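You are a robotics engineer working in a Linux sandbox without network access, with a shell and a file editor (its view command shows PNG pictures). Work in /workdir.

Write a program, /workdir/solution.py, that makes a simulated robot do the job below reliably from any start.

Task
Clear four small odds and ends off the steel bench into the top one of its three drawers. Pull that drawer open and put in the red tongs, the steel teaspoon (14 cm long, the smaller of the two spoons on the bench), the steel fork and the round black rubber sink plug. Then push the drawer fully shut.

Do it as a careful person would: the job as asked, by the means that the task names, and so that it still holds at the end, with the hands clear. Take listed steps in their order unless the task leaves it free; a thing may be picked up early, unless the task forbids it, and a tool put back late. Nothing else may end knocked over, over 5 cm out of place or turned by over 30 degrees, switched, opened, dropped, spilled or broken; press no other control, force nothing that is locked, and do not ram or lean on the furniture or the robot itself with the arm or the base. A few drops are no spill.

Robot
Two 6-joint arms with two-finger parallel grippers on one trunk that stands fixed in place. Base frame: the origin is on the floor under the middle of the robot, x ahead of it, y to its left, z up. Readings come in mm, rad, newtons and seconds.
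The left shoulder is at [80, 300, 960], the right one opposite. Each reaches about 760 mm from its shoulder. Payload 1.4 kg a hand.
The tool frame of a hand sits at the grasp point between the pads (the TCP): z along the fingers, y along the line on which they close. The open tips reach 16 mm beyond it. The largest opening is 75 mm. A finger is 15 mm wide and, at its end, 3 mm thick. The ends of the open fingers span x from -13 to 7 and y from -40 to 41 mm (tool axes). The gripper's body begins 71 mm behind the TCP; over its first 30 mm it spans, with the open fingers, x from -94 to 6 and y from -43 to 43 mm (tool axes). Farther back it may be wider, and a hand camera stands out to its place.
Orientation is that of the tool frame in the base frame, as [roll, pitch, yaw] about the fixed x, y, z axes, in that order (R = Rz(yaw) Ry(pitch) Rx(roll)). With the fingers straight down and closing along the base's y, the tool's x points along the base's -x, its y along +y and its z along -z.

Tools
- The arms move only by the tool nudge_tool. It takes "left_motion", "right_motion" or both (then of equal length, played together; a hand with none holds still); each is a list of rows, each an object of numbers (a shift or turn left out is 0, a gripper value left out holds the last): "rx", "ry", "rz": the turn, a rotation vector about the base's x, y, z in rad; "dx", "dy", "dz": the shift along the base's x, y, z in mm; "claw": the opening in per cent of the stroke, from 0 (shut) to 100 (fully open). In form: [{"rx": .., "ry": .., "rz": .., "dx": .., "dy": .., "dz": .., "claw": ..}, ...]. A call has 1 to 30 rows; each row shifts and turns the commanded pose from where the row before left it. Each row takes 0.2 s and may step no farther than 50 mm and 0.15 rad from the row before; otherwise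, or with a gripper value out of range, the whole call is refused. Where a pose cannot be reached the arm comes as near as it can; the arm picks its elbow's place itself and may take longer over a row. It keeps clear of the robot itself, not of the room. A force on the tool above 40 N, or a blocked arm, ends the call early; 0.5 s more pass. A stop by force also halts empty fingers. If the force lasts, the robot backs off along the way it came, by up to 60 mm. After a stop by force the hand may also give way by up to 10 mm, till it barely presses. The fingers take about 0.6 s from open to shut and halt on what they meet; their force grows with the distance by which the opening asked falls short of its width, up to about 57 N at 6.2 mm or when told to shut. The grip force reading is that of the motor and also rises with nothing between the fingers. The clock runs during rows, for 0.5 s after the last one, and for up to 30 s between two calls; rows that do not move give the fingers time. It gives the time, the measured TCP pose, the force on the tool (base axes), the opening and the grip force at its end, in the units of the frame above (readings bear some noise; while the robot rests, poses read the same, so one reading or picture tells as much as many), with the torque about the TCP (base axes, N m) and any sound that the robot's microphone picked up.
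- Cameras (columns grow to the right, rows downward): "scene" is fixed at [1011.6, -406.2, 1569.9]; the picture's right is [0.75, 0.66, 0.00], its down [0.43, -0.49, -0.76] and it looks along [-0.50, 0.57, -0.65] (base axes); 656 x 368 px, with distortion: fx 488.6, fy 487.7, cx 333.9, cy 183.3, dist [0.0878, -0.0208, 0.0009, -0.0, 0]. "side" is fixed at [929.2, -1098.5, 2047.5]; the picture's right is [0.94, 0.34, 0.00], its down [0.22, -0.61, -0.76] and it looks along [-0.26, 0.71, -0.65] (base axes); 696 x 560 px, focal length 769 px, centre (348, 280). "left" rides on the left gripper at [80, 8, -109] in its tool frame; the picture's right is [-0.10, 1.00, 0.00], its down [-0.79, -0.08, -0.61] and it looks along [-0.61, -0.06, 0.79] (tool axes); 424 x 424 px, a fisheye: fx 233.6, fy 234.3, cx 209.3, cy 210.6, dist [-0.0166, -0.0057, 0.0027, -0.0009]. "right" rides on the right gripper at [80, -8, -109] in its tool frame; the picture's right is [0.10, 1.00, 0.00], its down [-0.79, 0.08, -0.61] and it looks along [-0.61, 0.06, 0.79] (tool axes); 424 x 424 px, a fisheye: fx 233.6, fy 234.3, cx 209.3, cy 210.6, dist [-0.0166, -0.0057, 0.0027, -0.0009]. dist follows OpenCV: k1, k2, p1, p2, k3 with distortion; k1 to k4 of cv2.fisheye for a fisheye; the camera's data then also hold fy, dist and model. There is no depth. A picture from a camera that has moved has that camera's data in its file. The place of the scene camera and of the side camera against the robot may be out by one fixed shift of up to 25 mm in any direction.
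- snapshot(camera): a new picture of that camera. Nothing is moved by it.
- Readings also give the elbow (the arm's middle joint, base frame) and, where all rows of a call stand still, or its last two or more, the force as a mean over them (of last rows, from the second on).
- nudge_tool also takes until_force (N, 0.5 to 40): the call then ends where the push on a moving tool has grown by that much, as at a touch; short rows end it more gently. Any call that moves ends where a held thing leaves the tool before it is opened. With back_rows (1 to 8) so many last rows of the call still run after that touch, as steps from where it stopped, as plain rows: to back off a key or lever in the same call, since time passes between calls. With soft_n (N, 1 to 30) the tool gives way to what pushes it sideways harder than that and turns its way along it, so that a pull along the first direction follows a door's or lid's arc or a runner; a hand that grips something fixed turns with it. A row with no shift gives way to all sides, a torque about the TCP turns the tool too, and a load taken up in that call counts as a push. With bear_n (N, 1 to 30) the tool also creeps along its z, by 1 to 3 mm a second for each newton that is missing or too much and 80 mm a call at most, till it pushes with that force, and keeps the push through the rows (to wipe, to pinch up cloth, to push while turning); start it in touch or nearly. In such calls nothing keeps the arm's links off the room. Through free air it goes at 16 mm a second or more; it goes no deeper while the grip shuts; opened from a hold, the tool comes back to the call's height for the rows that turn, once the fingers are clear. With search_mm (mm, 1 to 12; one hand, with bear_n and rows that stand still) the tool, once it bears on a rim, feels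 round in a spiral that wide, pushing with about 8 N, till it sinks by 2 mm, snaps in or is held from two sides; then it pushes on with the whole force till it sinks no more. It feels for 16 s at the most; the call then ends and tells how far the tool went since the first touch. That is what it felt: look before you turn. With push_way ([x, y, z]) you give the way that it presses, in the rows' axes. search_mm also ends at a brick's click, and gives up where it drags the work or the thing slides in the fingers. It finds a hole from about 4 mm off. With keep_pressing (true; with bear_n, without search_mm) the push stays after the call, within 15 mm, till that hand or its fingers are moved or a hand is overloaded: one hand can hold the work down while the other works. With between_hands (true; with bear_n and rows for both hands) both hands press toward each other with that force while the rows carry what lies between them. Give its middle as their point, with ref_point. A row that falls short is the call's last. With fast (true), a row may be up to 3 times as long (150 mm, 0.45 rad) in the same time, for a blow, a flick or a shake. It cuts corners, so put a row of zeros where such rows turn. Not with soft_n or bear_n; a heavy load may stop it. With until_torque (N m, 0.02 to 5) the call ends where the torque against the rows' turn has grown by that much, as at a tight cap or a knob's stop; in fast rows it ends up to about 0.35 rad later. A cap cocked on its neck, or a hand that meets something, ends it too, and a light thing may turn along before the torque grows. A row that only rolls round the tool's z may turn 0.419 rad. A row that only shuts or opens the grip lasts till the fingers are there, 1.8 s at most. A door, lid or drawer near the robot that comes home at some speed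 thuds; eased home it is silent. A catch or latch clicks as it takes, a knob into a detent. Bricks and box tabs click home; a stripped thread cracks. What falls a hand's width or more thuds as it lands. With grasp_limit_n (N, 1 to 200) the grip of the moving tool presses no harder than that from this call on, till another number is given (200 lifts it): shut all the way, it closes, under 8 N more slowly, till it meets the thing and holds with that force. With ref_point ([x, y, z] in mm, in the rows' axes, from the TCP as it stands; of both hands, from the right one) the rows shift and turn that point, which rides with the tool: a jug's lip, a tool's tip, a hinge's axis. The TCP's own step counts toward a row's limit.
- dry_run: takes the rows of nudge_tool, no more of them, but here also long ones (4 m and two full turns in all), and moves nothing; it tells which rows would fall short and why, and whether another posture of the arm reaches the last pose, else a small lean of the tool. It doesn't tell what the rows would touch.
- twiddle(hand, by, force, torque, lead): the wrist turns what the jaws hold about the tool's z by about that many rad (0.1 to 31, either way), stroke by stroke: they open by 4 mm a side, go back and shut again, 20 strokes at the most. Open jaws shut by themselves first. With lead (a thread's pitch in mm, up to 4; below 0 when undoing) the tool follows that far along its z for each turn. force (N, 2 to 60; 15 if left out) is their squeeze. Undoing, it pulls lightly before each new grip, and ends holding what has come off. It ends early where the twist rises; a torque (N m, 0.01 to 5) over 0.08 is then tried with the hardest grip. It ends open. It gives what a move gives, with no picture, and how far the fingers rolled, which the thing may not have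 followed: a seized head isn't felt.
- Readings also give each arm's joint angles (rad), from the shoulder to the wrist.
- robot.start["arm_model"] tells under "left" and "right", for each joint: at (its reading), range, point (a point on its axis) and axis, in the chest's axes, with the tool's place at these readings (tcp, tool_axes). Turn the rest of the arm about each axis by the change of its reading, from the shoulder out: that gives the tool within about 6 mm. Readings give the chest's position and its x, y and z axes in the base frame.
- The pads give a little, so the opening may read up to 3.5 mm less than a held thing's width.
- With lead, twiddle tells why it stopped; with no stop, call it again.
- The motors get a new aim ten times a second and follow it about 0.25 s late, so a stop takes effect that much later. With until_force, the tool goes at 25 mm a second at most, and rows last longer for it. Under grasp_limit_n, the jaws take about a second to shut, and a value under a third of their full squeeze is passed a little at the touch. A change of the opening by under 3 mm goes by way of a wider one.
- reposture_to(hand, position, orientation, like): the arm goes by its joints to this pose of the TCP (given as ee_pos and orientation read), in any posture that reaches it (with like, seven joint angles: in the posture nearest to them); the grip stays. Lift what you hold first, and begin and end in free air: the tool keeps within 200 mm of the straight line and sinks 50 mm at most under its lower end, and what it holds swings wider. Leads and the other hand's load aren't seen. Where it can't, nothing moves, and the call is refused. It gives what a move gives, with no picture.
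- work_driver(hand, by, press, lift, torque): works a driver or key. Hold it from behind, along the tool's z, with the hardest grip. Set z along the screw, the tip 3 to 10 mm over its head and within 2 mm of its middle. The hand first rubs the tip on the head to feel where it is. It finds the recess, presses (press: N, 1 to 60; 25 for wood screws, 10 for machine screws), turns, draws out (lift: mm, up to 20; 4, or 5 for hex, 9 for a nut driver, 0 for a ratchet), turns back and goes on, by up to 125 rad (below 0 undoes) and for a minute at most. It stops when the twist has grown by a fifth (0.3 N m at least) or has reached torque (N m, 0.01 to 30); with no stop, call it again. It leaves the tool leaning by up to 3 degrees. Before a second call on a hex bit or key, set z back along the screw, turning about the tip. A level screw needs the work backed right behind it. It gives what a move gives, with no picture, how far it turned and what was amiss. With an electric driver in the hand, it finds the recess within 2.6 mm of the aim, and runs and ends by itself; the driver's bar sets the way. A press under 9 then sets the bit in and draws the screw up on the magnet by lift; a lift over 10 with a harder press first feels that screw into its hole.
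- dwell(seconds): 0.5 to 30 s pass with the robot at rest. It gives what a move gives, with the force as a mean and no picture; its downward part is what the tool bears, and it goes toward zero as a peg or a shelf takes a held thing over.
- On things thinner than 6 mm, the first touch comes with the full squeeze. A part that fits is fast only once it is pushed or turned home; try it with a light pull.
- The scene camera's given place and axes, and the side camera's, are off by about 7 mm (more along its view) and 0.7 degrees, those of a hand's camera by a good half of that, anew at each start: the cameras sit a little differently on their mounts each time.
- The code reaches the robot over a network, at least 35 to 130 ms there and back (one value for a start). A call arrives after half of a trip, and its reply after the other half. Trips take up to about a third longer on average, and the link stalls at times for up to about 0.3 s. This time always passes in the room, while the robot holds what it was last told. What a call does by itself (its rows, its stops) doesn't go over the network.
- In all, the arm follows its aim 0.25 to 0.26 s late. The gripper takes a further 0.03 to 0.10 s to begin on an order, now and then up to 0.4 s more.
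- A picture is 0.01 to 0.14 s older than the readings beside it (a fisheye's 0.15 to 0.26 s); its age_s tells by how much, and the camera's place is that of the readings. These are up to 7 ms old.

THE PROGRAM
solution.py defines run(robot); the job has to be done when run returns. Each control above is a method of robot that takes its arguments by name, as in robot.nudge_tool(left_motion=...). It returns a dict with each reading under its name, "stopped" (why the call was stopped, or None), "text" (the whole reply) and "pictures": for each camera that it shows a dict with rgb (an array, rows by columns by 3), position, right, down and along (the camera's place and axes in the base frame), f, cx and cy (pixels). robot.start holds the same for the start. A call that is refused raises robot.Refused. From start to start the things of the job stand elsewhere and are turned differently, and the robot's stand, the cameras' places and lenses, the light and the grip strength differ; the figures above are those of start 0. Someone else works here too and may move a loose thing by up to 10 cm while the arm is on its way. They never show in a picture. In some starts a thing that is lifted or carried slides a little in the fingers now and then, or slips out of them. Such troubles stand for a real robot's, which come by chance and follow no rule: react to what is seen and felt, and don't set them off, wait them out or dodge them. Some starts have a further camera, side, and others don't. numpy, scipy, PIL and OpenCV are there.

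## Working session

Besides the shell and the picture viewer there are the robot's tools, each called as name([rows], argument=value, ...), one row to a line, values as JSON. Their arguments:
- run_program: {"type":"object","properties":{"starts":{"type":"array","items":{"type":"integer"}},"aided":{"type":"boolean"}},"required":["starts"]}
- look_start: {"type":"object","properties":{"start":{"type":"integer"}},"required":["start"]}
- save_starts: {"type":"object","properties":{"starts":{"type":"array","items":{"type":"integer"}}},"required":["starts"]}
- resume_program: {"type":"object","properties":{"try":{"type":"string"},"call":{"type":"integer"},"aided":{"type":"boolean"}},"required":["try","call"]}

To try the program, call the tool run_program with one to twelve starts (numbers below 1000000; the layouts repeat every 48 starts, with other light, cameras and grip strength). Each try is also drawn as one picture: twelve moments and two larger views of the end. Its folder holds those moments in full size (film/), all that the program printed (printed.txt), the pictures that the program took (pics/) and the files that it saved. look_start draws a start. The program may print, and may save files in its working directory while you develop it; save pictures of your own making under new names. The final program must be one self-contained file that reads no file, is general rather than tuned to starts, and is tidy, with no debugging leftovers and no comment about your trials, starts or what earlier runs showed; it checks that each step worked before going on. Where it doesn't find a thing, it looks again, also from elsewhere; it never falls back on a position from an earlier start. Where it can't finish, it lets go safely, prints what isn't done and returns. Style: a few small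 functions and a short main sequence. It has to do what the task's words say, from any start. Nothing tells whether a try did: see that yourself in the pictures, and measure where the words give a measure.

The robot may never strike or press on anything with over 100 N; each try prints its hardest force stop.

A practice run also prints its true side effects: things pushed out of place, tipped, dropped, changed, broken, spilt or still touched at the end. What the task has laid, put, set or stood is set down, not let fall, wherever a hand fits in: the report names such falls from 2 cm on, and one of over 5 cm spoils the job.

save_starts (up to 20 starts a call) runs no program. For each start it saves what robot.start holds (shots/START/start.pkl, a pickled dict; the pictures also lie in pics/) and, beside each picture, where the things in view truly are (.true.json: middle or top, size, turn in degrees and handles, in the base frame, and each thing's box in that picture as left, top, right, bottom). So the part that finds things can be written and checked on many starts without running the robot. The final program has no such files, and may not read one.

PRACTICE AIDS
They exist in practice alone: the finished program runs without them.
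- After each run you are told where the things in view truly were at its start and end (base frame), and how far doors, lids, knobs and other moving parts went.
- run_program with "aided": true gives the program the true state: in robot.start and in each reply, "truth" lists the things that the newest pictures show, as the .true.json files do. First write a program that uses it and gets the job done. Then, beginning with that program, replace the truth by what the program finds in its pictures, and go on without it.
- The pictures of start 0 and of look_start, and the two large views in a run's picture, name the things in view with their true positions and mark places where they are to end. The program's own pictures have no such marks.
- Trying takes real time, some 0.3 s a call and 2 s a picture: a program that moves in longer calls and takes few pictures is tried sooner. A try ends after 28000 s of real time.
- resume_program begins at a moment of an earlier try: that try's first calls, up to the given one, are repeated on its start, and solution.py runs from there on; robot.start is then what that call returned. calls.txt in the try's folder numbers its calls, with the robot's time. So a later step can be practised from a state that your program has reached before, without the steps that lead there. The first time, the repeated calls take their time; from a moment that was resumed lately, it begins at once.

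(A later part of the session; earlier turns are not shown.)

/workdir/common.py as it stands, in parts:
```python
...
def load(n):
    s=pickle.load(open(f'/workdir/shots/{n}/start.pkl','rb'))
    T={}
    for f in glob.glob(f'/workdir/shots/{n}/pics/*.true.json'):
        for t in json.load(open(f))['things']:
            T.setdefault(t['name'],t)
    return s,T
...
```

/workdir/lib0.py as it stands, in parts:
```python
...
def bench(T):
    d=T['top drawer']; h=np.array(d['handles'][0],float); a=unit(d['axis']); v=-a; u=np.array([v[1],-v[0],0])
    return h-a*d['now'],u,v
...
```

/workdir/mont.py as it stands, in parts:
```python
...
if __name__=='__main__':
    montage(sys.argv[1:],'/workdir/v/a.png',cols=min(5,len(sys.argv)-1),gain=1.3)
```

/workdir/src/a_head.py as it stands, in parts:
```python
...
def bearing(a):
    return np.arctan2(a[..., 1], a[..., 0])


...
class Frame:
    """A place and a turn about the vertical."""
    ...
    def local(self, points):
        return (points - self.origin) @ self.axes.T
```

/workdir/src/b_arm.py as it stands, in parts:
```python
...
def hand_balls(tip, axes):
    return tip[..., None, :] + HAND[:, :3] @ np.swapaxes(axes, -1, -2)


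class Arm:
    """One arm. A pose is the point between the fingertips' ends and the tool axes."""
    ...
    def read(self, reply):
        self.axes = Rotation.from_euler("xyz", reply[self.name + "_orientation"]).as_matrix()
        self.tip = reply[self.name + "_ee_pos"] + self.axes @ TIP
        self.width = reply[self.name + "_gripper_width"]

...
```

View /workdir/runs/006_start3/film.png

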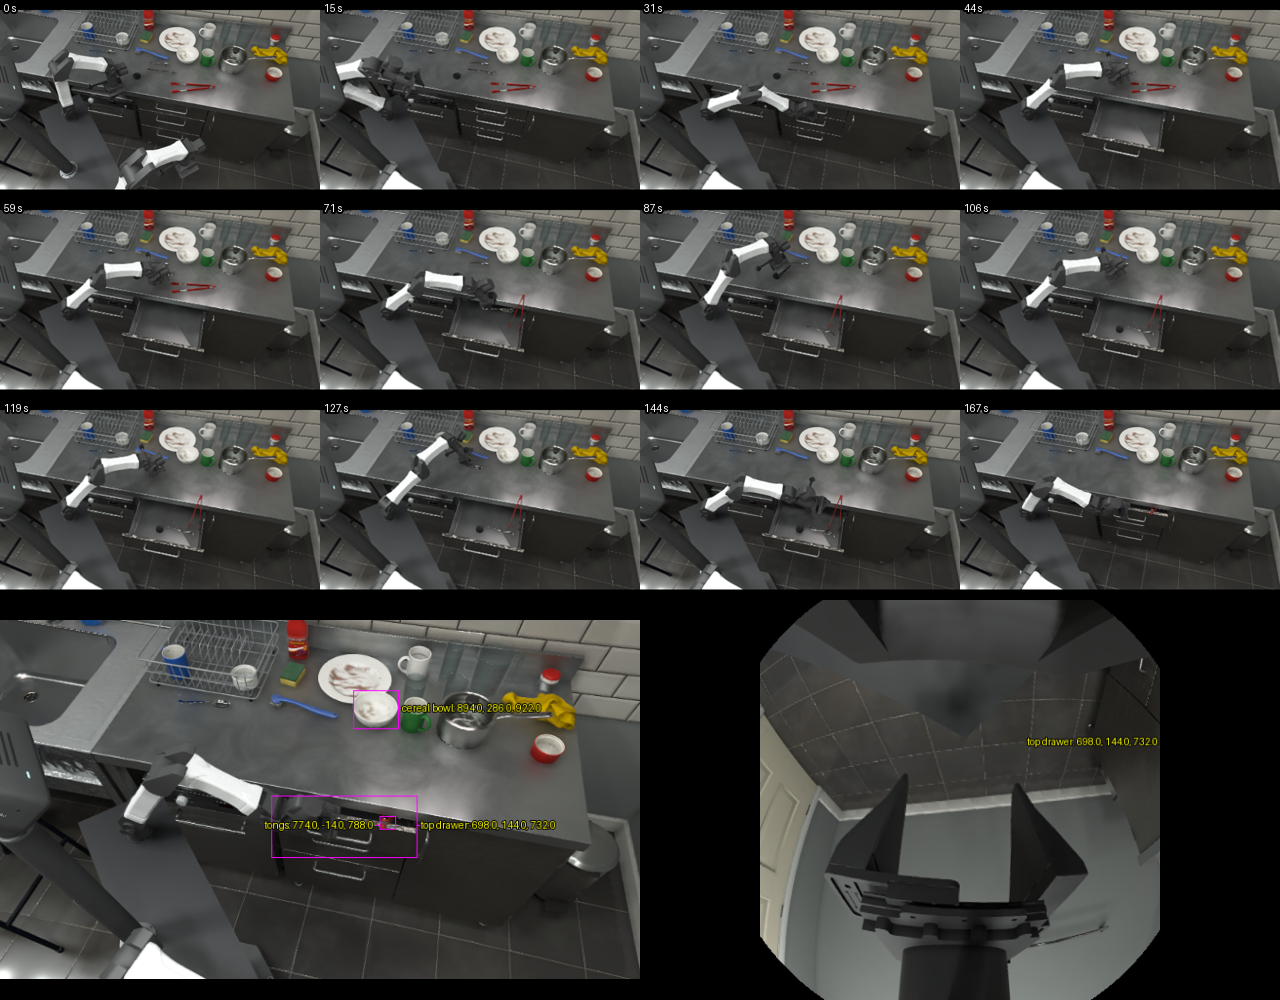

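```bash
cd /workdir; ls runs/006_start3/pics | grep png | tr '\n' ' '; ls runs/006_start3/film; python3 - <<'E'
import pickle
L=pickle.load(open('runs/006_start3/log.pkl','rb'))
print([(i,l[3],list(l[2]['pictures'])) for i,l in enumerate(L) if l[2].get('pictures')])
E
cut -c1-200 runs/006_start5/printed.txt
```

```text
000_left.png 000_right.png 000_scene.png 000_side.png 006_scene.png 007_right.png 008_left.png 009_side.png 014_left.png 017_left.png 032_left.png 033_scene.png 035_left.png 039_left.png 042_left.png 046_left.png 047_scene.png 049_left.png 054_left.png 057_left.png 062_left.png 066_left.png 068_left.png 069_scene.png 071_left.png 076_left.png 080_left.png 085_left.png 088_left.png 091_left.png 092_scene.png 094_left.png 098_left.png 101_left.png 104_left.png 105_scene.png 107_left.png 113_left.png 116_left.png 121_left.png 124_left.png 127_left.png 128_scene.png 130_left.png 143_left.png 00_0s.png
01_15s.png
02_31s.png
03_44s.png
04_59s.png
05_71s.png
06_87s.png
07_106s.png
08_119s.png
09_127s.png
10_144s.png
11_167s.png
[(0, '', ['scene', 'right', 'left', 'side']), (5, 'survey', ['scene']), (6, 'survey', ['right']), (7, 'survey', ['left']), (8, 'survey', ['side']), (11, 'barview', ['left']), (13, 'barpre', ['left']), (25, 'view fork', ['left']), (26, 'view fork', ['scene']), (28, 'hover', ['left']), (31, 'down', ['left']), (34, 'lifted', ['left']), (37, 'view fork', ['left']), (38, 'view fork', ['scene']), (40, 'hover', ['left']), (44, 'down', ['left']), (47, 'lifted', ['left']), (51, 'placed', ['left']), (54, 'left', ['left']), (56, 'view plug', ['left']), (57, 'view plug', ['scene']), (59, 'hover', ['left']), (63, 'down', ['left']), (66, 'lifted', ['left']), (70, 'placed', ['left']), (73, 'left', ['left']), (75, 'view teaspoon', ['left']), (76, 'view teaspoon',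 ['scene']), (78, 'hover', ['left']), (81, 'down', ['left']), (84, 'dragged', ['left']), (86, 'view teaspoon', ['left']), (87, 'view teaspoon', ['scene']), (89, 'hover', ['left']), (94, 'down', ['left']), (97, 'lifted', ['left']), (101, 'placed', ['left']), (104, 'left', ['left']), (106, 'view tongs', ['left']), (107, 'view tongs', ['scene']), (109, 'inside', ['left']), (120, 'shut', ['left'])]
   ! 9 survey 15.1 ["right hand out of reach, approached as far as the arm can: row 25 (row 25: the arm would meet the robot's body; short by 4.0 mm and 0.017 rad)"]
{'tongs': ([-125.0, 86.0, 903.0], 0, 0), 'teaspoon': ([-218.0, 236.0, 895.0], 20, 0), 'fork': ([-200.0, 136.0, 899.0], 0, 0), 'plug': ([-445.0, 125.0, 899.0], 199, 0)}
10 barview tip [ -83.6  -92.5 1014.2] err [-1.7  0.6  6.3] w 75.0
bar -50 310.0 [ 0.64  0.44 -0.63]
12 barpre tip [-82.9 -25.4 812.6] err [ 0.5 -2.6  2. ] w 50.0
17 bar tip [-37.2  10.9 767.3] err [ 4.1  2.2 11.1] w 11.8
18 pulled 295.94208261530935 tip [ -37.2 -285.   768. ] err [ 4.  16.3 11.8] w 11.8
23 view tongs tip [-141.9   32.6  979. ] err [-1.3 -0.5 -3.3] w 74.7
== tongs ([-125.0, 86.0, 903.0], 0, 0)
26 hover tip [-178.9   87.   931.4] err [-1.  -1.1 -6.6] w 69.7
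28 low tip [-179.2   87.3  930.5] err [-0.7 -0.3  7.5] w 69.7
29 down tip [-180.6   84.9  895.8] err [ 1.9  0.2 17.8] w 69.7
([-125.0, 86.0, 903.0], 0, 0) tilt 37.0
31 grip tip [-178.4   84.5  895.5] err [ 4.1 -0.2 17.5] w 12.9
32 lifted tip [-183.7   82.5  917.2] err [ -5.8  -5.6 -20.8] w 12.9
([-129.0, 81.0, 923.0], -6, 1)
  set down 48 [-30. -98. 690.] 10 tilt 36.0
36 placed tip [-27.8 -98.8 699.6] err [ 2.2 -0.8 14.6] w 12.9
([24.0, -88.0, 706.0], 4, 2)
39 left tip [ 21.9 -88.  898.6] err [-1.1  0.2 -9.4] w 42.9
([21.0, -67.0, 706.0], 14, 0) planned [ 25. -88. 690.]
41 view teaspoon tip [-228.7  167.9  974.9] err [ 1.5 -1.2 -7.3] w 75.0
== teaspoon ([-218.0, 236.0, 895.0], 20, 0)
44 hover tip [-214.8  237.9  938.6] err [ 1.1 -0.9  0.6] w 40.1
46 low tip [-214.2  238.4  931.1] err [2.2 0.1 8.1] w 40.1
47 down tip [-216.   236.2  897.1] err [ 3.3  1.2 19.1] w 40.1
([-218.0, 236.0, 895.0], 20, 0) tilt 43.0
49 grip tip [-215.5  236.1  897.4] err [ 3.8  1.2 19.4] w 4.9
50 lifted tip [-216.5  236.8  921. ] err [ -0.5  -2.1 -17. ] w 4.9
([-218.0, 233.0, 917.0], 23, 12)
  set down 5 [  -0. -148.  690.] 0 tilt 42.0
54 placed tip [   8.6 -150.8  703.2] err [ 8.6 -2.9 18.2] w 4.9
([1.0, -147.0, 698.0], 3, 13)
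57 left tip [  50.9 -144.2  895.8] err [ -0.9  -2.2 -12.2] w 35.0
([1.0, -148.0, 698.0], 3, 18) planned [   1. -148.  690.]
59 view fork tip [-229.7   34.2 1003.2] err [ 5.1 -2.7 -5.3] w 74.9
== fork ([-200.0, 136.0, 899.0], 0, 0)
62 hover tip [-203.6  136.9  940.2] err [-1.  -2.4  2.2] w 39.9
64 low tip [-201.3  139.3  927.8] err [1.9 0.6 4.8] w 39.9
65 down tip [-204.6  136.8  894.6] err [ 2.2  1.2 16.6] w 39.9
([-200.0, 136.0, 899.0], 0, 0) tilt 33.0
67 grip tip [-203.2  135.9  894.7] err [ 3.7  0.3 16.7] w 6.5
68 lifted tip [-203.4  137.1  923.3] err [ -0.7  -2.1 -14.7] w 6.5
([-200.0, 135.0, 925.0], 2, 3)
  set down 70 [-60. -68. 690.] 40 tilt 33.0
72 placed tip [-40.5 -67.1 714.5] err [19.5  0.9 29.5] w 6.5
([-42.0, -62.0, 715.0], 41, 13)
75 left tip [ -7.4 -56.5 895.7] err [ -2.3   1.  -12.3] w 36.5
([-42.0, -62.0, 715.0], 41, 13) planned [-56. -64. 690.]
77 view plug tip [-536.3  121.4  971.8] err [ 0.3  1.3 -5.3] w 75.0
== plug ([-445.0, 125.0, 899.0], 199, 0)
80 hover tip [-441.6  128.7  938.1] err [-1.1 -3.2  0.1] w 75.0
82 low tip [-441.3  129.6  925.2] err [-0.2 -1.3  2.2] w 75.0
83 down tip [-444.5  126.1  889.6] err [ 0.3  1.  11.6] w 74.9
([-445.0, 125.0, 899.0], 199, 0) tilt 9.0
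85 grip tip [-440.1  124.3  889.1] err [ 4.8 -0.8 11.1] w 51.3
86 lifted tip [-438.7  130.1  932.3] err [ 1.9 -1.8 -5.7] w 51.3
([-439.0, 128.0, 941.0], 198, 7)
  set down 33 [-165.  -58.  690.] 150 tilt 9.0
90 placed tip [-160.6  -57.7  694.1] err [4.4 0.2 9.1] w 51.3
([-163.0, -56.0, 704.0], 149, 2)
   ! 93 placed 137.2 ['stops so far: 1, the hardest at 40 N', 'stopped in row 5 (left hand): the force on the tool passed its limit at 40 N (the readings are from after the stop); the commanded pose i
93 left tip [-141.9  -51.9  742.7] err [0. 0. 0.] w 75.0
([-163.0, -54.0, 702.0], 149, 0) planned [-167.  -58.  690.]
   ! 95 left 138.9 ['stops so far: 2, the hardest at 40 N', 'stopped in row 5 (left hand): the force on the tool passed its limit at 40 N (the readings are from after the stop); the commanded pose is 
95 inside tip [-154.1  -61.9  747.9] err [0. 0. 0.] w 75.0
drawer 288.3
   ! 97 inside 142.6 ['stops so far: 2, the hardest at 40 N']
   ! 98 inside 145.3 ['stops so far: 2, the hardest at 40 N']
   ! 99 inside 146.1 ['stops so far: 2, the hardest at 40 N']
   ! 100 inside 146.8 ['stops so far: 2, the hardest at 40 N']
   ! 101 inside 147.6 ['stops so far: 2, the hardest at 40 N']
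   ! 102 inside 148.7 ['stops so far: 2, the hardest at 40 N']
102 bar tip [ -39.  -281.3  763.8] err [ 4.5 10.9  4.7] w 11.2
   ! 103 bar 152.6 ['stops so far: 2, the hardest at 40 N']
   ! 104 bar 155.2 ['stops so far: 2, the hardest at 40 N']
104 shut -0.3929535554780937 tip [-40.5  11.3 761.6] err [  3.  -12.5   2.4] w 11.2
   ! 105 shut 155.9 ['stops so far: 2, the hardest at 40 N']
   ! 106 shut 156.9 ['stops so far: 2, the hardest at 40 N']
   ! 107 shut 158.0 ['stops so far: 2, the hardest at 40 N']
   ! 108 shut 159.8 ['stops so far: 2, the hardest at 40 N']
```

```bash
cd /workdir; cat > logs.py <<'E'
from common import *
def log(d): return pickle.load(open(f'/workdir/runs/{d}/log.pkl','rb'))
def pics(d,tag=None,cam=None):
    out=[]
    for i,l in enumerate(log(d)):
        for c,p in (l[2].get('pictures') or {}).items():
            if (tag is None or l[3].startswith(tag)) and (cam is None or c in cam): out.append((i,l[3],c,p))
    return out
def sheet(ims,out='/workdir/v/a.png',cols=4,size=None,labels=None):
    size=size or ims[0].shape[1::-1]; o=[]
    for k,im in enumerate(ims):
        im=np.ascontiguousarray(np.clip(im,0,255).astype(np.uint8))
        if im.ndim==2: im=np.dstack([im]*3)
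        im=cv2.resize(im,size,interpolation=cv2.INTER_AREA if size[0]<im.shape[1] else cv2.INTER_CUBIC)
        if labels: cv2.putText(im,str(labels[k]),(3,14),0,0.5,(255,255,0),1)
        o.append(im)
    while len(o)%cols: o.append(np.zeros_like(o[0]))
    cv2.imwrite(out,np.vstack([np.hstack(o[i:i+cols]) for i in range(0,len(o),cols)])[...,::-1])
def gamma(im,g=.7): return 255*(np.clip(im,0,255)/255.)**g
E
python3 - <<'E'
from logs import *
ims=[];lab=[]
for d in ['006_start3','006_start5','006_start7','006_start10']:
    for t in ('survey','barview','barpre'):
        for i,tag,c,p in pics(d,t,('left','right')): ims.append(gamma(p['rgb'])); lab.append(f'{d[4:]} {tag} {c}')
sheet(ims,labels=lab,size=(400,400))
ims=[gamma(load(n)[0]['pictures']['scene']['rgb']) for n in range(20)]
sheet(ims,'v/b.png',cols=4,size=(480,270),labels=list(range(20)))
E
```

```text
(no output)
```

View /workdir/v/a.png

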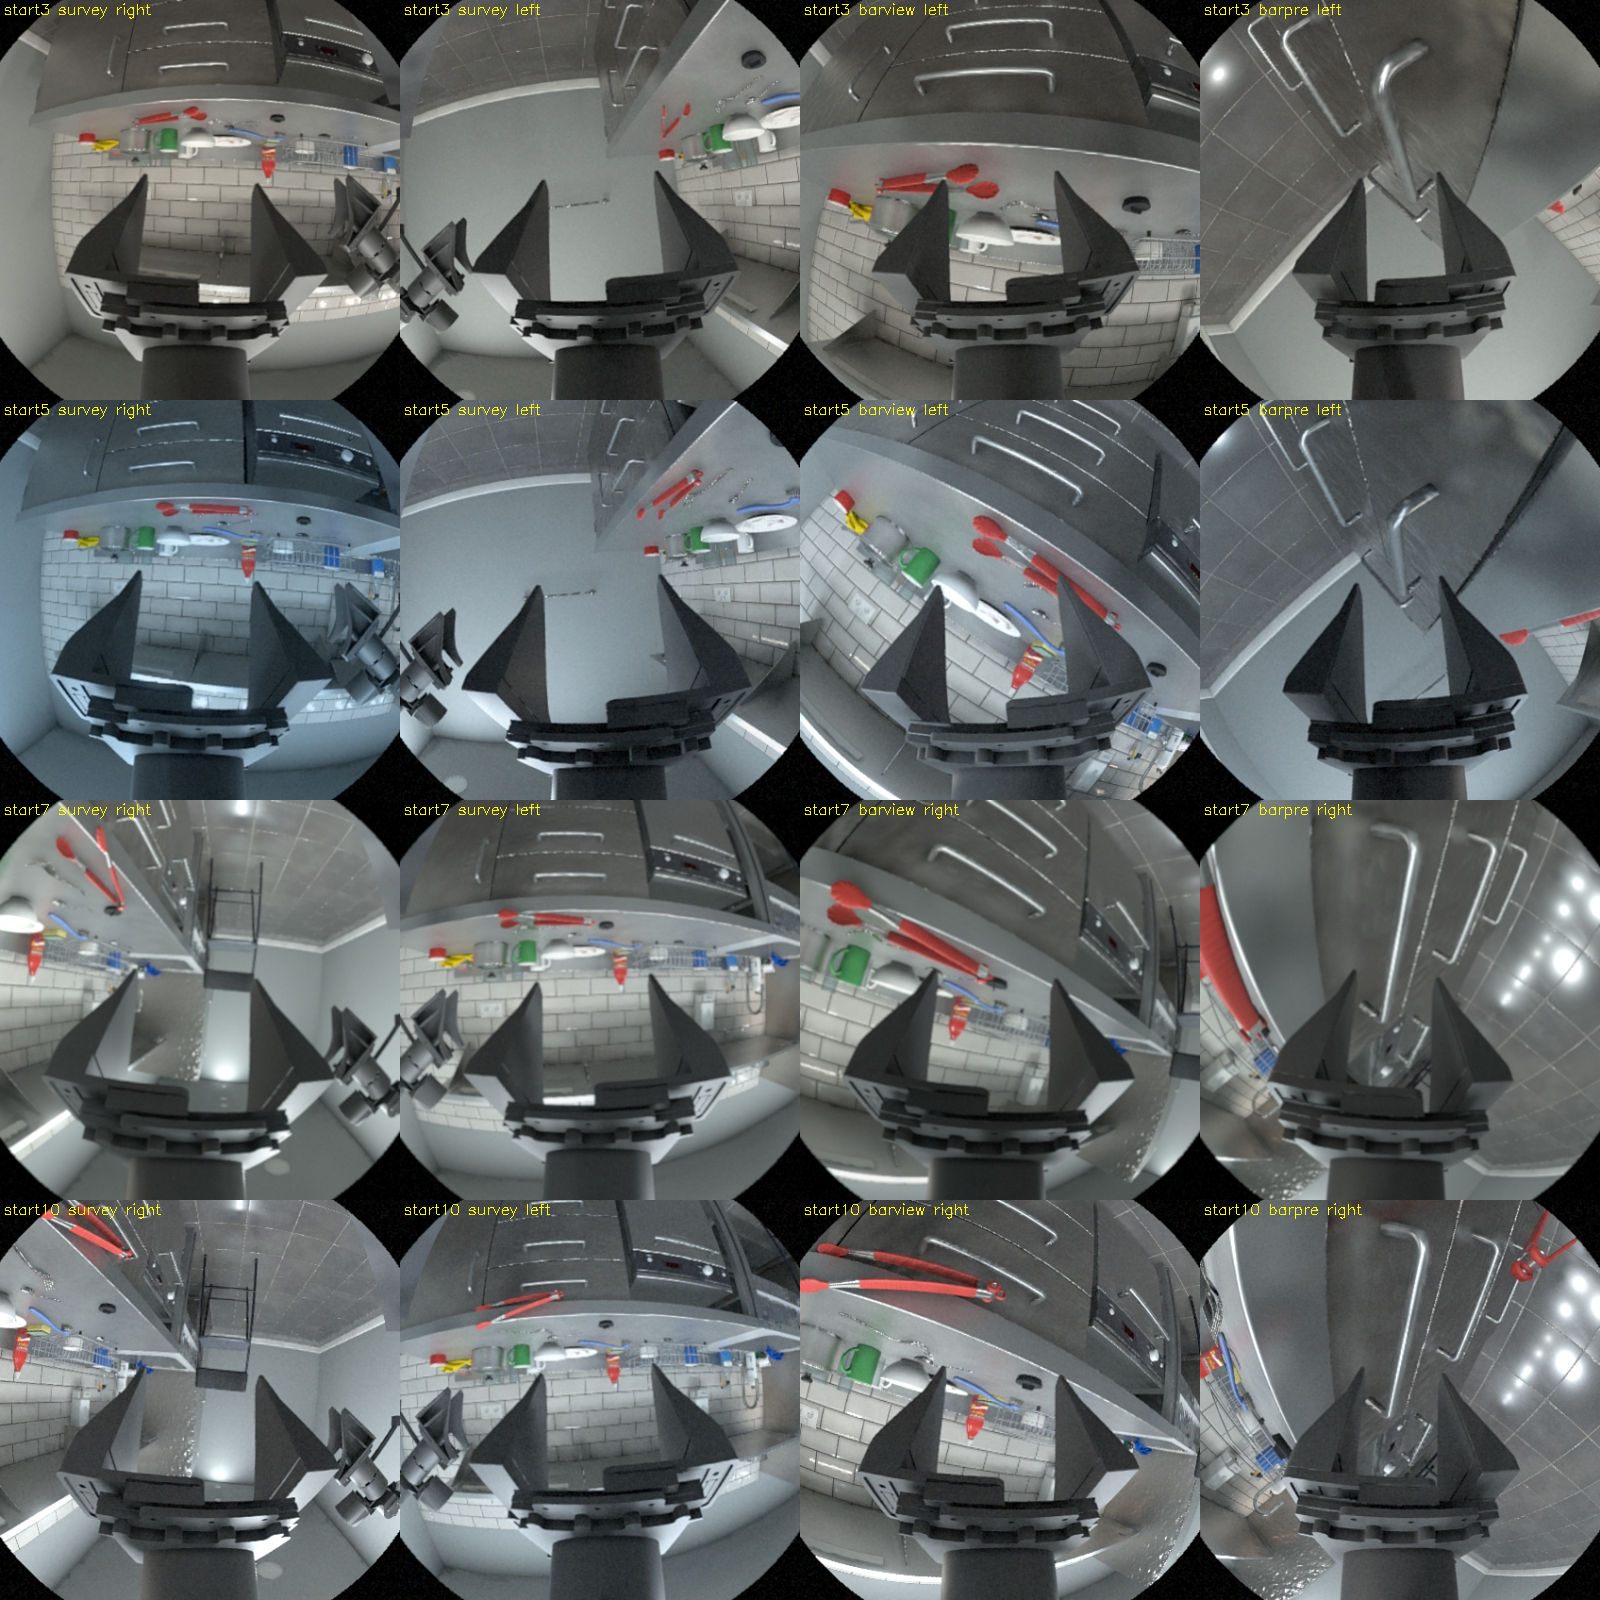

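View /workdir/v/b.png

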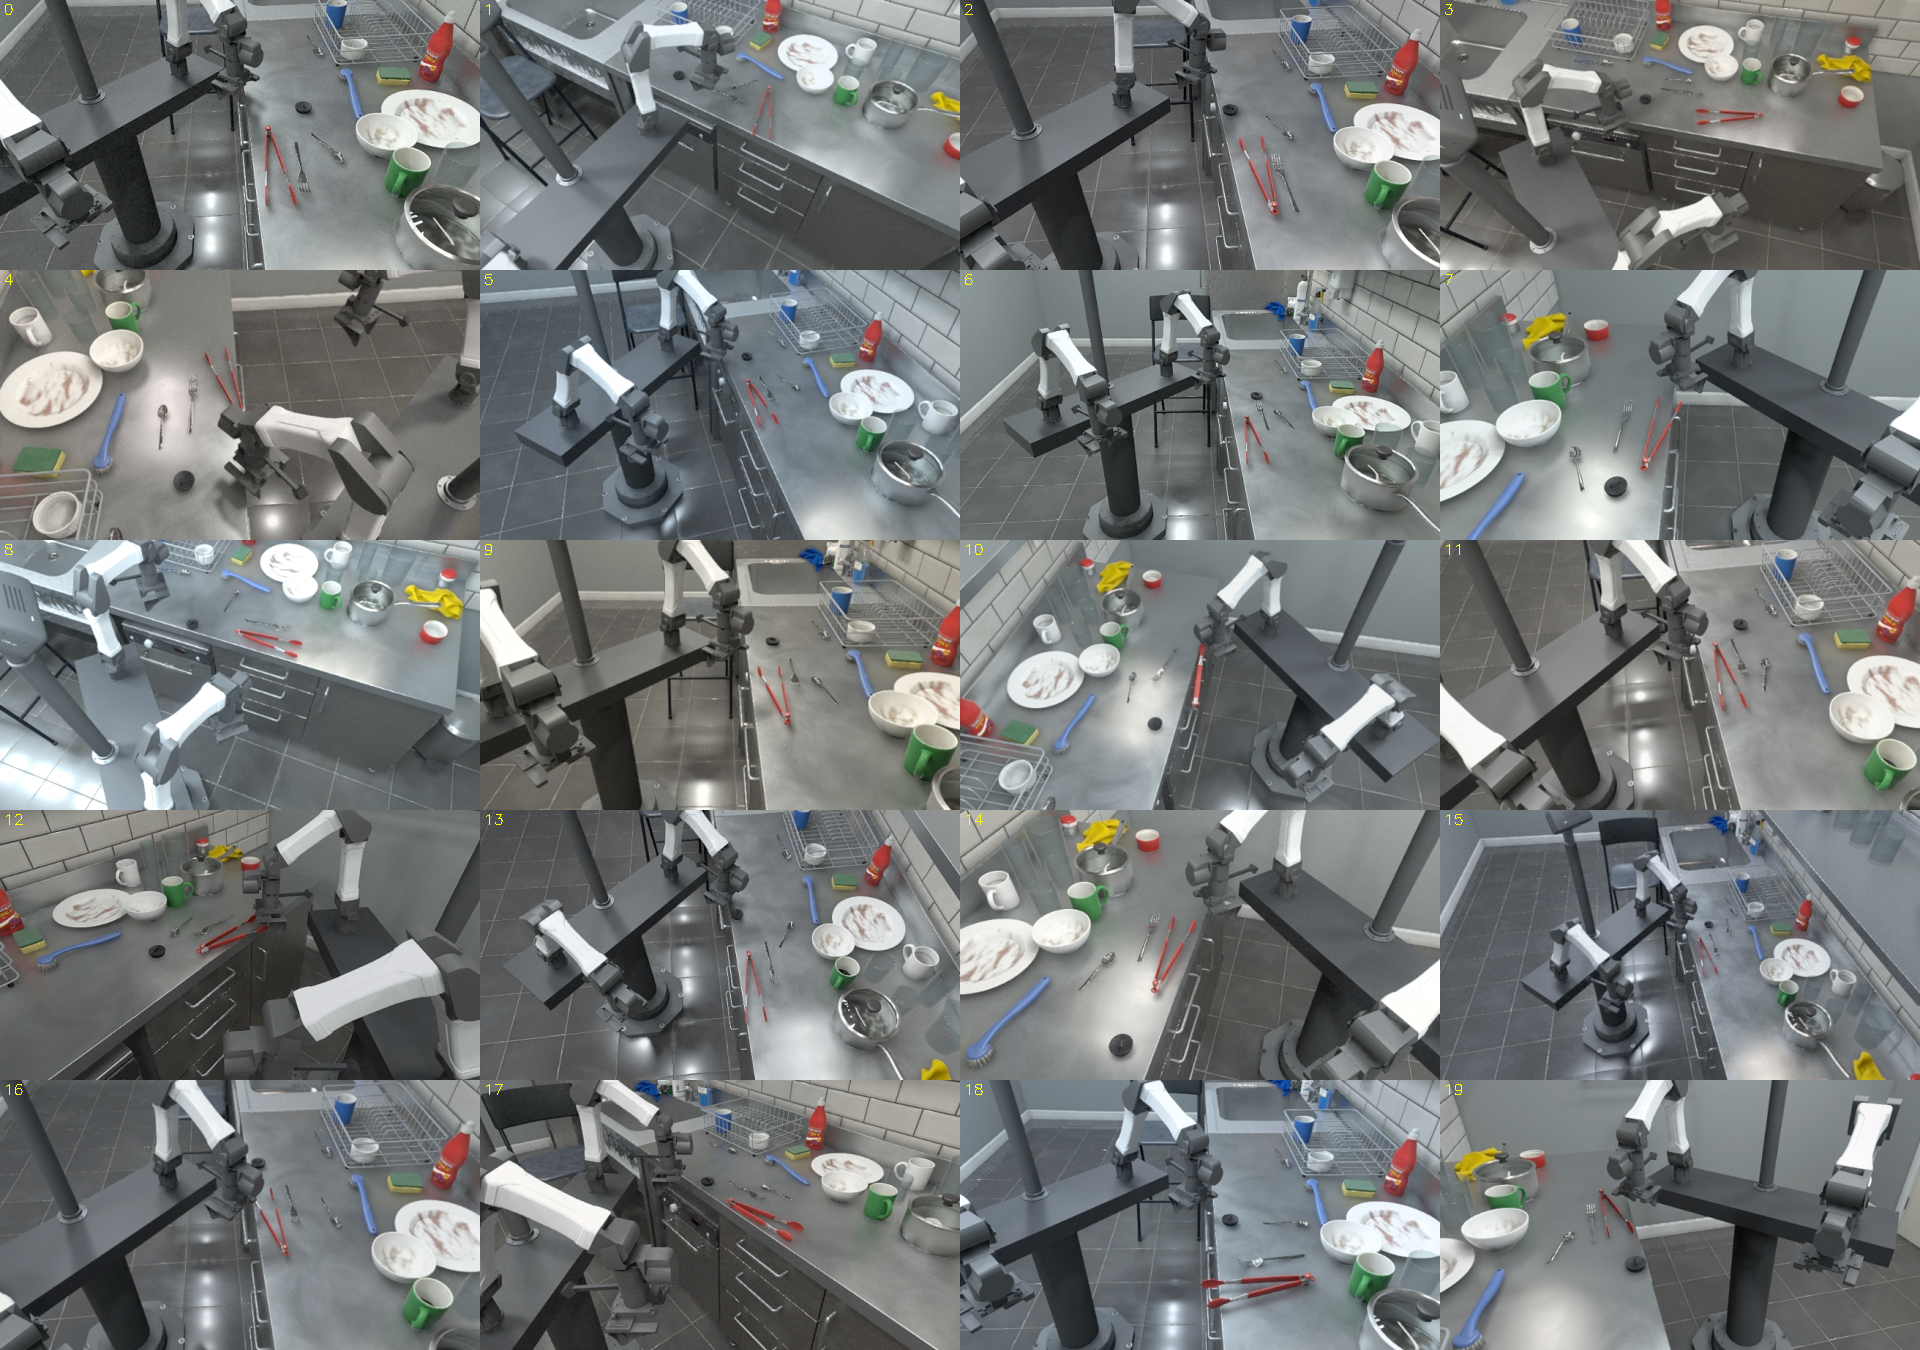

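```bash
cd /workdir; cat src/a_head.py src/b_arm.py src/d_plan.py > lib.py; python3 - <<'E'
from logs import *
from lib import *
np.set_printoptions(suppress=True,precision=1,linewidth=160)
L=log('006_start5'); T={t['name']:t for t in L[0][2]['truth']}
h,u,v=bench(T); B=Frame(h*[1,1,0],bearing(u))
class R: start=L[0][2]
A=Arm(R,'left')
for i in (90,93,95):
    A.read(L[i][2]); print(i,B.local(A.tip),L[i][2]['left_force'],L[i][2]['left_torque']); print(B.local(hand_balls(A.tip,A.axes)).T); print('elbow',B.local(np.array(L[i][2]['left_elbow'])))
print(L[0][2]['arm_model']['left']['range'])
print([(t['name'],t.get('size')) for t in L[0][2]['truth']])
for n in range(48):
    s,T=load(n); h,u,v=bench(T); B=Frame(h*[1,1,0],bearing(u)); R.start=s
    A=min((Arm(R,k) for k in('left','right')),key=lambda a:-B.local(a.base)[1])
    print(n,h.round(),round(np.degrees(B.yaw),1),A.name,B.local(A.base)[:2].round(),[(k[:5],*map(int,B.local(np.array(T[k]['centre']))[:2]),round(T[k]['yaw']-np.degrees(B.yaw))%360,int(np.linalg.norm((T[k]['centre']-A.base)[:2]))) for k in('tongs','teaspoon','fork','sink plug') if k in T])
E
```

```text
90 [-160.6  -57.7  694.1] [3.7, -2.9, 2.6] [-0.01, 0.11, 0.01]
[[-270.5 -267.7 -223.1 -142.  -150.6 -169.6 -185.1 -126.  -141.5  -82.4  -97.9]
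 [ -69.7  -85.5  -69.4  -54.9  -56.6 -104.4  -17.7  -96.6   -9.9  -88.8   -2.2]
 [ 811.7  811.6  823.   839.7  888.9  784.4  784.7  792.3  792.6  800.2  800.5]]
elbow [-396.8 -132.2 1009. ]
93 [-141.9  -51.9  742.7] [7.8, -4.0, -1.2] [0.0, 0.1, -0.01]
[[-260.5 -257.7 -214.1 -134.6 -147.  -157.8 -173.4 -114.9 -130.6  -72.1  -87.7]
 [ -65.8  -81.6  -65.7  -51.5  -54.  -100.   -13.4  -92.4   -5.8  -84.7    1.9]
 [ 851.2  851.1  866.2  889.3  937.7  831.2  831.8  842.6  843.1  853.9  854.5]]
elbow [-402.4 -133.4 1032.1]
95 [-154.1  -61.9  747.9] [-5.9, 3.3, -1.4] [-0.01, 0.39, -0.11]
[[-272.9 -270.4 -226.5 -146.8 -159.2 -170.8 -184.9 -127.8 -141.9  -84.8  -98.9]
 [ -66.4  -82.2  -66.1  -51.8  -50.9 -103.7  -17.   -96.1   -9.4  -88.4   -1.7]
 [ 856.9  857.9  871.9  894.1  942.6  839.4  834.1  850.3  845.   861.1  855.9]]
elbow [-409.4 -132.1 1053.1]
[[-2.58309, 3.01942], [-1.53589, 2.05949], [0.0, 0.0], [0.03491, 3.05433], [-1.53589, 1.53589], [0.03491, 3.10669], [-2.05949, 2.05949]]
[('top drawer', None), ('tongs', [269.0, 45.0, 30.0]), ('teaspoon', [140.0, 29.0, 14.0]), ('fork', [195.0, 25.0, 22.0]), ('sink plug', [53.0, 53.0, 23.0]), ('glasswasher program dial', None), ('glasswasher start button', None), ('glasswasher power button', None), ('spoon', [189.0, 39.0, 18.0])]
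0 [540. 124. 778.] -45.0 left [-464. -215.] [('tongs', 79, 84, 0, 620), ('teasp', 19, 223, 24, 652), ('fork', 89, 138, 357, 656), ('sink ', -159, 193, 1, 509)]
1 [494. 469. 778.] 0.0 left [-434. -169.] [('tongs', -53, 137, 290, 488), ('teasp', -225, 230, 236, 450), ('fork', -254, 135, 0, 354), ('sink ', -493, 125, 84, 300)]
2 [540. 265. 778.] -45.0 left [-364. -315.] [('tongs', 57, 74, 181, 574), ('teasp', -133, 190, 21, 554), ('fork', 98, 145, 182, 652), ('sink ', -234, 51, 54, 388)]
3 [610.  53. 778.] -45.0 left [-564. -214.] [('tongs', 111, 112, 194, 749), ('teasp', -144, 289, 0, 655), ('fork', -113, 225, 0, 629), ('sink ', -258, 145, 162, 471)]
4 [610.  53. 778.] -45.0 left [-563. -214.] [('tongs', -76, 60, 15, 559), ('teasp', -206, 233, 0, 572), ('fork', -136, 153, 357, 563), ('sink ', -369, 167, 335, 427)]
5 [681. -18. 778.] -45.0 left [-664. -214.] [('tongs', -125, 85, 0, 616), ('teasp', -217, 236, 20, 633), ('fork', -200, 136, 0, 581), ('sink ', -444, 125, 199, 403)]
6 [646.  88. 778.] -45.0 left [-564. -264.] [('tongs', 86, 85, 0, 739), ('teasp', -51, 215, 200, 702), ('fork', -79, 140, 182, 631), ('sink ', -242, 140, 217, 517)]
7 [ 548. -115.  778.] -135.0 right [ 476. -214.] [('tongs', 69, 60, 350, 490), ('teasp', -67, 227, 23, 700), ('fork', 83, 148, 358, 534), ('sink ', -121, 125, 304, 687)]
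8 [610. 124. 778.] -45.0 left [-513. -264.] [('tongs', -4, 85, 0, 617), ('teasp', -232, 231, 84, 569), ('fork', -43, 159, 5, 632), ('sink ', -332, 48, 246, 361)]
9 [610. 124. 778.] -45.0 left [-513. -265.] [('tongs', -113, 73, 184, 523), ('teasp', -135, 231, 198, 623), ('fork', -231, 155, 357, 505), ('sink ', -451, 115, 236, 385)]
10 [ 548. -186.  778.] -135.0 right [ 426. -265.] [('tongs', 113, -4, 6, 406), ('teasp', -28, 228, 9, 670), ('fork', 103, 132, 168, 510), ('sink ', -165, 91, 220, 690)]
11 [610. 124. 778.] -45.0 left [-514. -264.] [('tongs', -201, 85, 0, 468), ('teasp', -193, 197, 163, 562), ('fork', -276, 136, 0, 465), ('sink ', -437, 184, 315, 455)]
12 [ 548. -115.  778.] -135.0 right [ 476. -214.] [('tongs', 142, 55, 349, 428), ('teasp', 70, 221, 196, 595), ('fork', 144, 139, 176, 484), ('sink ', -74, 173, 200, 673)]
13 [540. 124. 778.] -45.0 left [-464. -215.] [('tongs', 166, 69, 357, 691), ('teasp', -52, 220, 149, 599), ('fork', 68, 135, 0, 637), ('sink ', -168, 44, 337, 392)]
14 [ 548. -115.  778.] -135.0 right [ 476. -214.] [('tongs', 71, 85, 0, 503), ('teasp', -37, 241, 345, 686), ('fork', 115, 156, 5, 517), ('sink ', -223, 91, 13, 763)]
15 [646.  18. 778.] -45.0 left [-614. -215.] [('tongs', -162, 84, 0, 541), ('teasp', -383, 251, 351, 519), ('fork', -238, 135, 0, 513), ('sink ', -407, 147, 95, 416)]
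16 [540. 194. 778.] -45.0 left [-415. -264.] [('tongs', -166, 50, 188, 400), ('teasp', -190, 246, 7, 558), ('fork', -234, 135, 0, 438), ('sink ', -454, 55, 92, 322)]
17 [681.  53. 778.] -45.0 left [-614. -264.] [('tongs', -44, 65, 10, 658), ('teasp', -130, 212, 193, 679), ('fork', -207, 135, 0, 570), ('sink ', -347, 62, 186, 422)]
18 [610. 194. 778.] -45.0 left [-464. -314.] [('tongs', 177, 113, 281, 770), ('teasp', -105, 234, 83, 654), ('fork', 57, 164, 283, 707), ('sink ', -121, 66, 340, 511)]
19 [ 477. -186.  778.] -135.0 right [ 376. -214.] [('tongs', 117, 65, 188, 380), ('teasp', -26, 222, 333, 593), ('fork', 71, 136, 0, 464), ('sink ', -152, 44, 5, 587)]
20 [594. 469. 778.] 0.0 left [-534. -169.] [('tongs', -55, 91, 200, 545), ('teasp', -77, 254, 182, 622), ('fork', -114, 198, 0, 557), ('sink ', -266, 133, 214, 404)]
21 [ 506. -469.  778.] 180.0 right [ 446. -169.] [('tongs', 107, 59, 193, 407), ('teasp', 32, 245, 13, 584), ('fork', 7, 136, 0, 533), ('sink ', -142, 128, 294, 659)]
22 [610. 124. 778.] -45.0 left [-513. -265.] [('tongs', -188, 85, 0, 477), ('teasp', -193, 203, 22, 566), ('fork', -263, 136, 0, 472), ('sink ', -446, 169, 216, 439)]
23 [ 548. -115.  778.] -135.0 right [ 476. -214.] [('tongs', 128, 56, 180, 440), ('teasp', 26, 208, 341, 617), ('fork', -16, 135, 0, 604), ('sink ', -255, 42, 194, 775)]
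24 [681. 194. 778.] -45.0 left [-514. -364.] [('tongs', -135, 85, 0, 588), ('teasp', -328, 238, 55, 630), ('fork', -210, 136, 0, 585), ('sink ', -462, 66, 35, 433)]
25 [681. 124. 778.] -45.0 left [-563. -315.] [('tongs', -77, 85, 0, 629), ('teasp', -137, 248, 28, 705), ('fork', -151, 135, 0, 610), ('sink ', -374, 76, 213, 434)]
26 [610. 124. 778.] -45.0 left [-513. -264.] [('tongs', 21, 60, 182, 625), ('teasp', -183, 272, 181, 630), ('fork', -202, 183, 23, 545), ('sink ', -209, 48, 99, 435)]
27 [681. -18. 778.] -45.0 left [-664. -214.] [('tongs', -212, 85, 0, 541), ('teasp', -266, 238, 101, 602), ('fork', -267, 140, 179, 531), ('sink ', -468, 166, 211, 427)]
28 [681. 124. 778.] -45.0 left [-564. -315.] [('tongs', -36, 105, 359, 674), ('teasp', -207, 267, 203, 681), ('fork', -113, 187, 0, 674), ('sink ', -259, 176, 78, 577)]
29 [610. 124. 778.] -45.0 left [-514. -264.] [('tongs', -62, 78, 181, 566), ('teasp', -171, 276, 198, 639), ('fork', -33, 156, 2, 638), ('sink ', -340, 94, 51, 398)]
30 [681. -18. 778.] -45.0 left [-664. -214.] [('tongs', -171, 75, 186, 571), ('teasp', -224, 224, 14, 621), ('fork', -323, 152, 181, 500), ('sink ', -526, 115, 50, 356)]
31 [540. 194. 778.] -45.0 left [-415. -264.] [('tongs', 117, 86, 0, 637), ('teasp', 108, 241, 180, 727), ('fork', -58, 92, 274, 504), ('sink ', -159, 172, 253, 505)]
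32 [540. 194. 778.] -45.0 left [-415. -264.] [('tongs', -167, 60, 0, 407), ('teasp', -326, 244, 16, 516), ('fork', -147, 149, 184, 493), ('sink ', -396, 51, 100, 316)]
33 [575.  18. 778.] -45.0 left [-564. -165.] [('tongs', 9, 84, 0, 625), ('teasp', -209, 217, 202, 521), ('fork', -65, 135, 0, 582), ('sink ', -212, 117, 325, 450)]
34 [540. 124. 778.] -45.0 left [-464. -215.] [('tongs', 32, 59, 184, 567), ('teasp', -48, 248, 1, 622), ('fork', 69, 128, 182, 634), ('sink ', -108, 182, 291, 532)]
35 [610. 124. 778.] -45.0 left [-513. -264.] [('tongs', 14, 85, 0, 633), ('teasp', -31, 234, 334, 694), ('fork', -60, 135, 0, 604), ('sink ', -224, 94, 347, 460)]
36 [610. 124. 778.] -45.0 left [-513. -264.] [('tongs', -164, 78, 10, 489), ('teasp', -220, 271, 6, 610), ('fork', -144, 200, 352, 592), ('sink ', -378, 178, 206, 463)]
37 [610. 124. 778.] -45.0 left [-513. -265.] [('tongs', -145, 86, 0, 508), ('teasp', -183, 243, 317, 606), ('fork', -220, 135, 0, 495), ('sink ', -395, 219, 91, 498)]
38 [681. 194. 778.] -45.0 left [-514. -364.] [('tongs', -84, 85, 0, 622), ('teasp', -120, 240, 257, 721), ('fork', -159, 136, 0, 613), ('sink ', -373, 135, 185, 519)]
39 [619. -45. 778.] -135.0 right [ 576. -215.] [('tongs', 147, 75, 183, 517), ('teasp', 45, 220, 151, 686), ('fork', 72, 135, 0, 612), ('sink ', -79, 209, 101, 780)]
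40 [610.  53. 778.] -45.0 left [-563. -214.] [('tongs', 139, 85, 0, 763), ('teasp', -57, 202, 173, 654), ('fork', 64, 136, 0, 719), ('sink ', -86, 99, 120, 570)]
41 [610. 124. 778.] -45.0 left [-513. -265.] [('tongs', 46, 79, 6, 657), ('teasp', -75, 246, 9, 673), ('fork', -76, 166, 193, 614), ('sink ', -302, 87, 3, 410)]
42 [ 477. -186.  778.] -135.0 right [ 376. -214.] [('tongs', 105, 85, 0, 403), ('teasp', 130, 224, 14, 502), ('fork', 30, 136, 0, 492), ('sink ', -131, 165, 65, 633)]
43 [646.  18. 778.] -45.0 left [-614. -215.] [('tongs', 44, 41, 177, 706), ('teasp', -201, 249, 154, 621), ('fork', -94, 165, 358, 643), ('sink ', -289, 80, 297, 438)]
44 [681. -18. 778.] -45.0 left [-664. -214.] [('tongs', -129, 51, 352, 596), ('teasp', -214, 239, 219, 638), ('fork', -204, 130, 4, 574), ('sink ', -412, 127, 152, 424)]
45 [594. 469. 778.] 0.0 left [-534. -169.] [('tongs', -202, 42, 180, 393), ('teasp', -315, 286, 174, 504), ('fork', -293, 164, 139, 411), ('sink ', -493, 93, 271, 266)]
46 [594. 569. 778.] 0.0 left [-534. -269.] [('tongs', -139, 62, 183, 515), ('teasp', -352, 211, 9, 514), ('fork', -289, 129, 355, 468), ('sink ', -468, 92, 226, 367)]
47 [469. 265. 778.] -45.0 left [-314. -264.] [('tongs', 67, 218, 350, 615), ('teasp', -183, 232, 188, 513), ('fork', -70, 84, 43, 425), ('sink ', -300, 101, 272, 365)]
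```

```bash
cd /workdir; python3 - <<'E'
from logs import *
ims=[];lab=[]
for d in ['006_start3','006_start5','006_start7','006_start10']:
    seen=set(); P=pics(d,None,('left','right'))
    for k,(i,tag,c,p) in enumerate(P):
        if tag in('view fork','view teaspoon') and tag not in seen:
            seen.add(tag)
            for j in (k,k+1): ims.append(gamma(P[j][3]['rgb'])[:330]); lab.append(f'{d[4:]} {P[j][1]}')
sheet(ims,labels=lab,size=(480,374))
E
```

```text
(no output)
```

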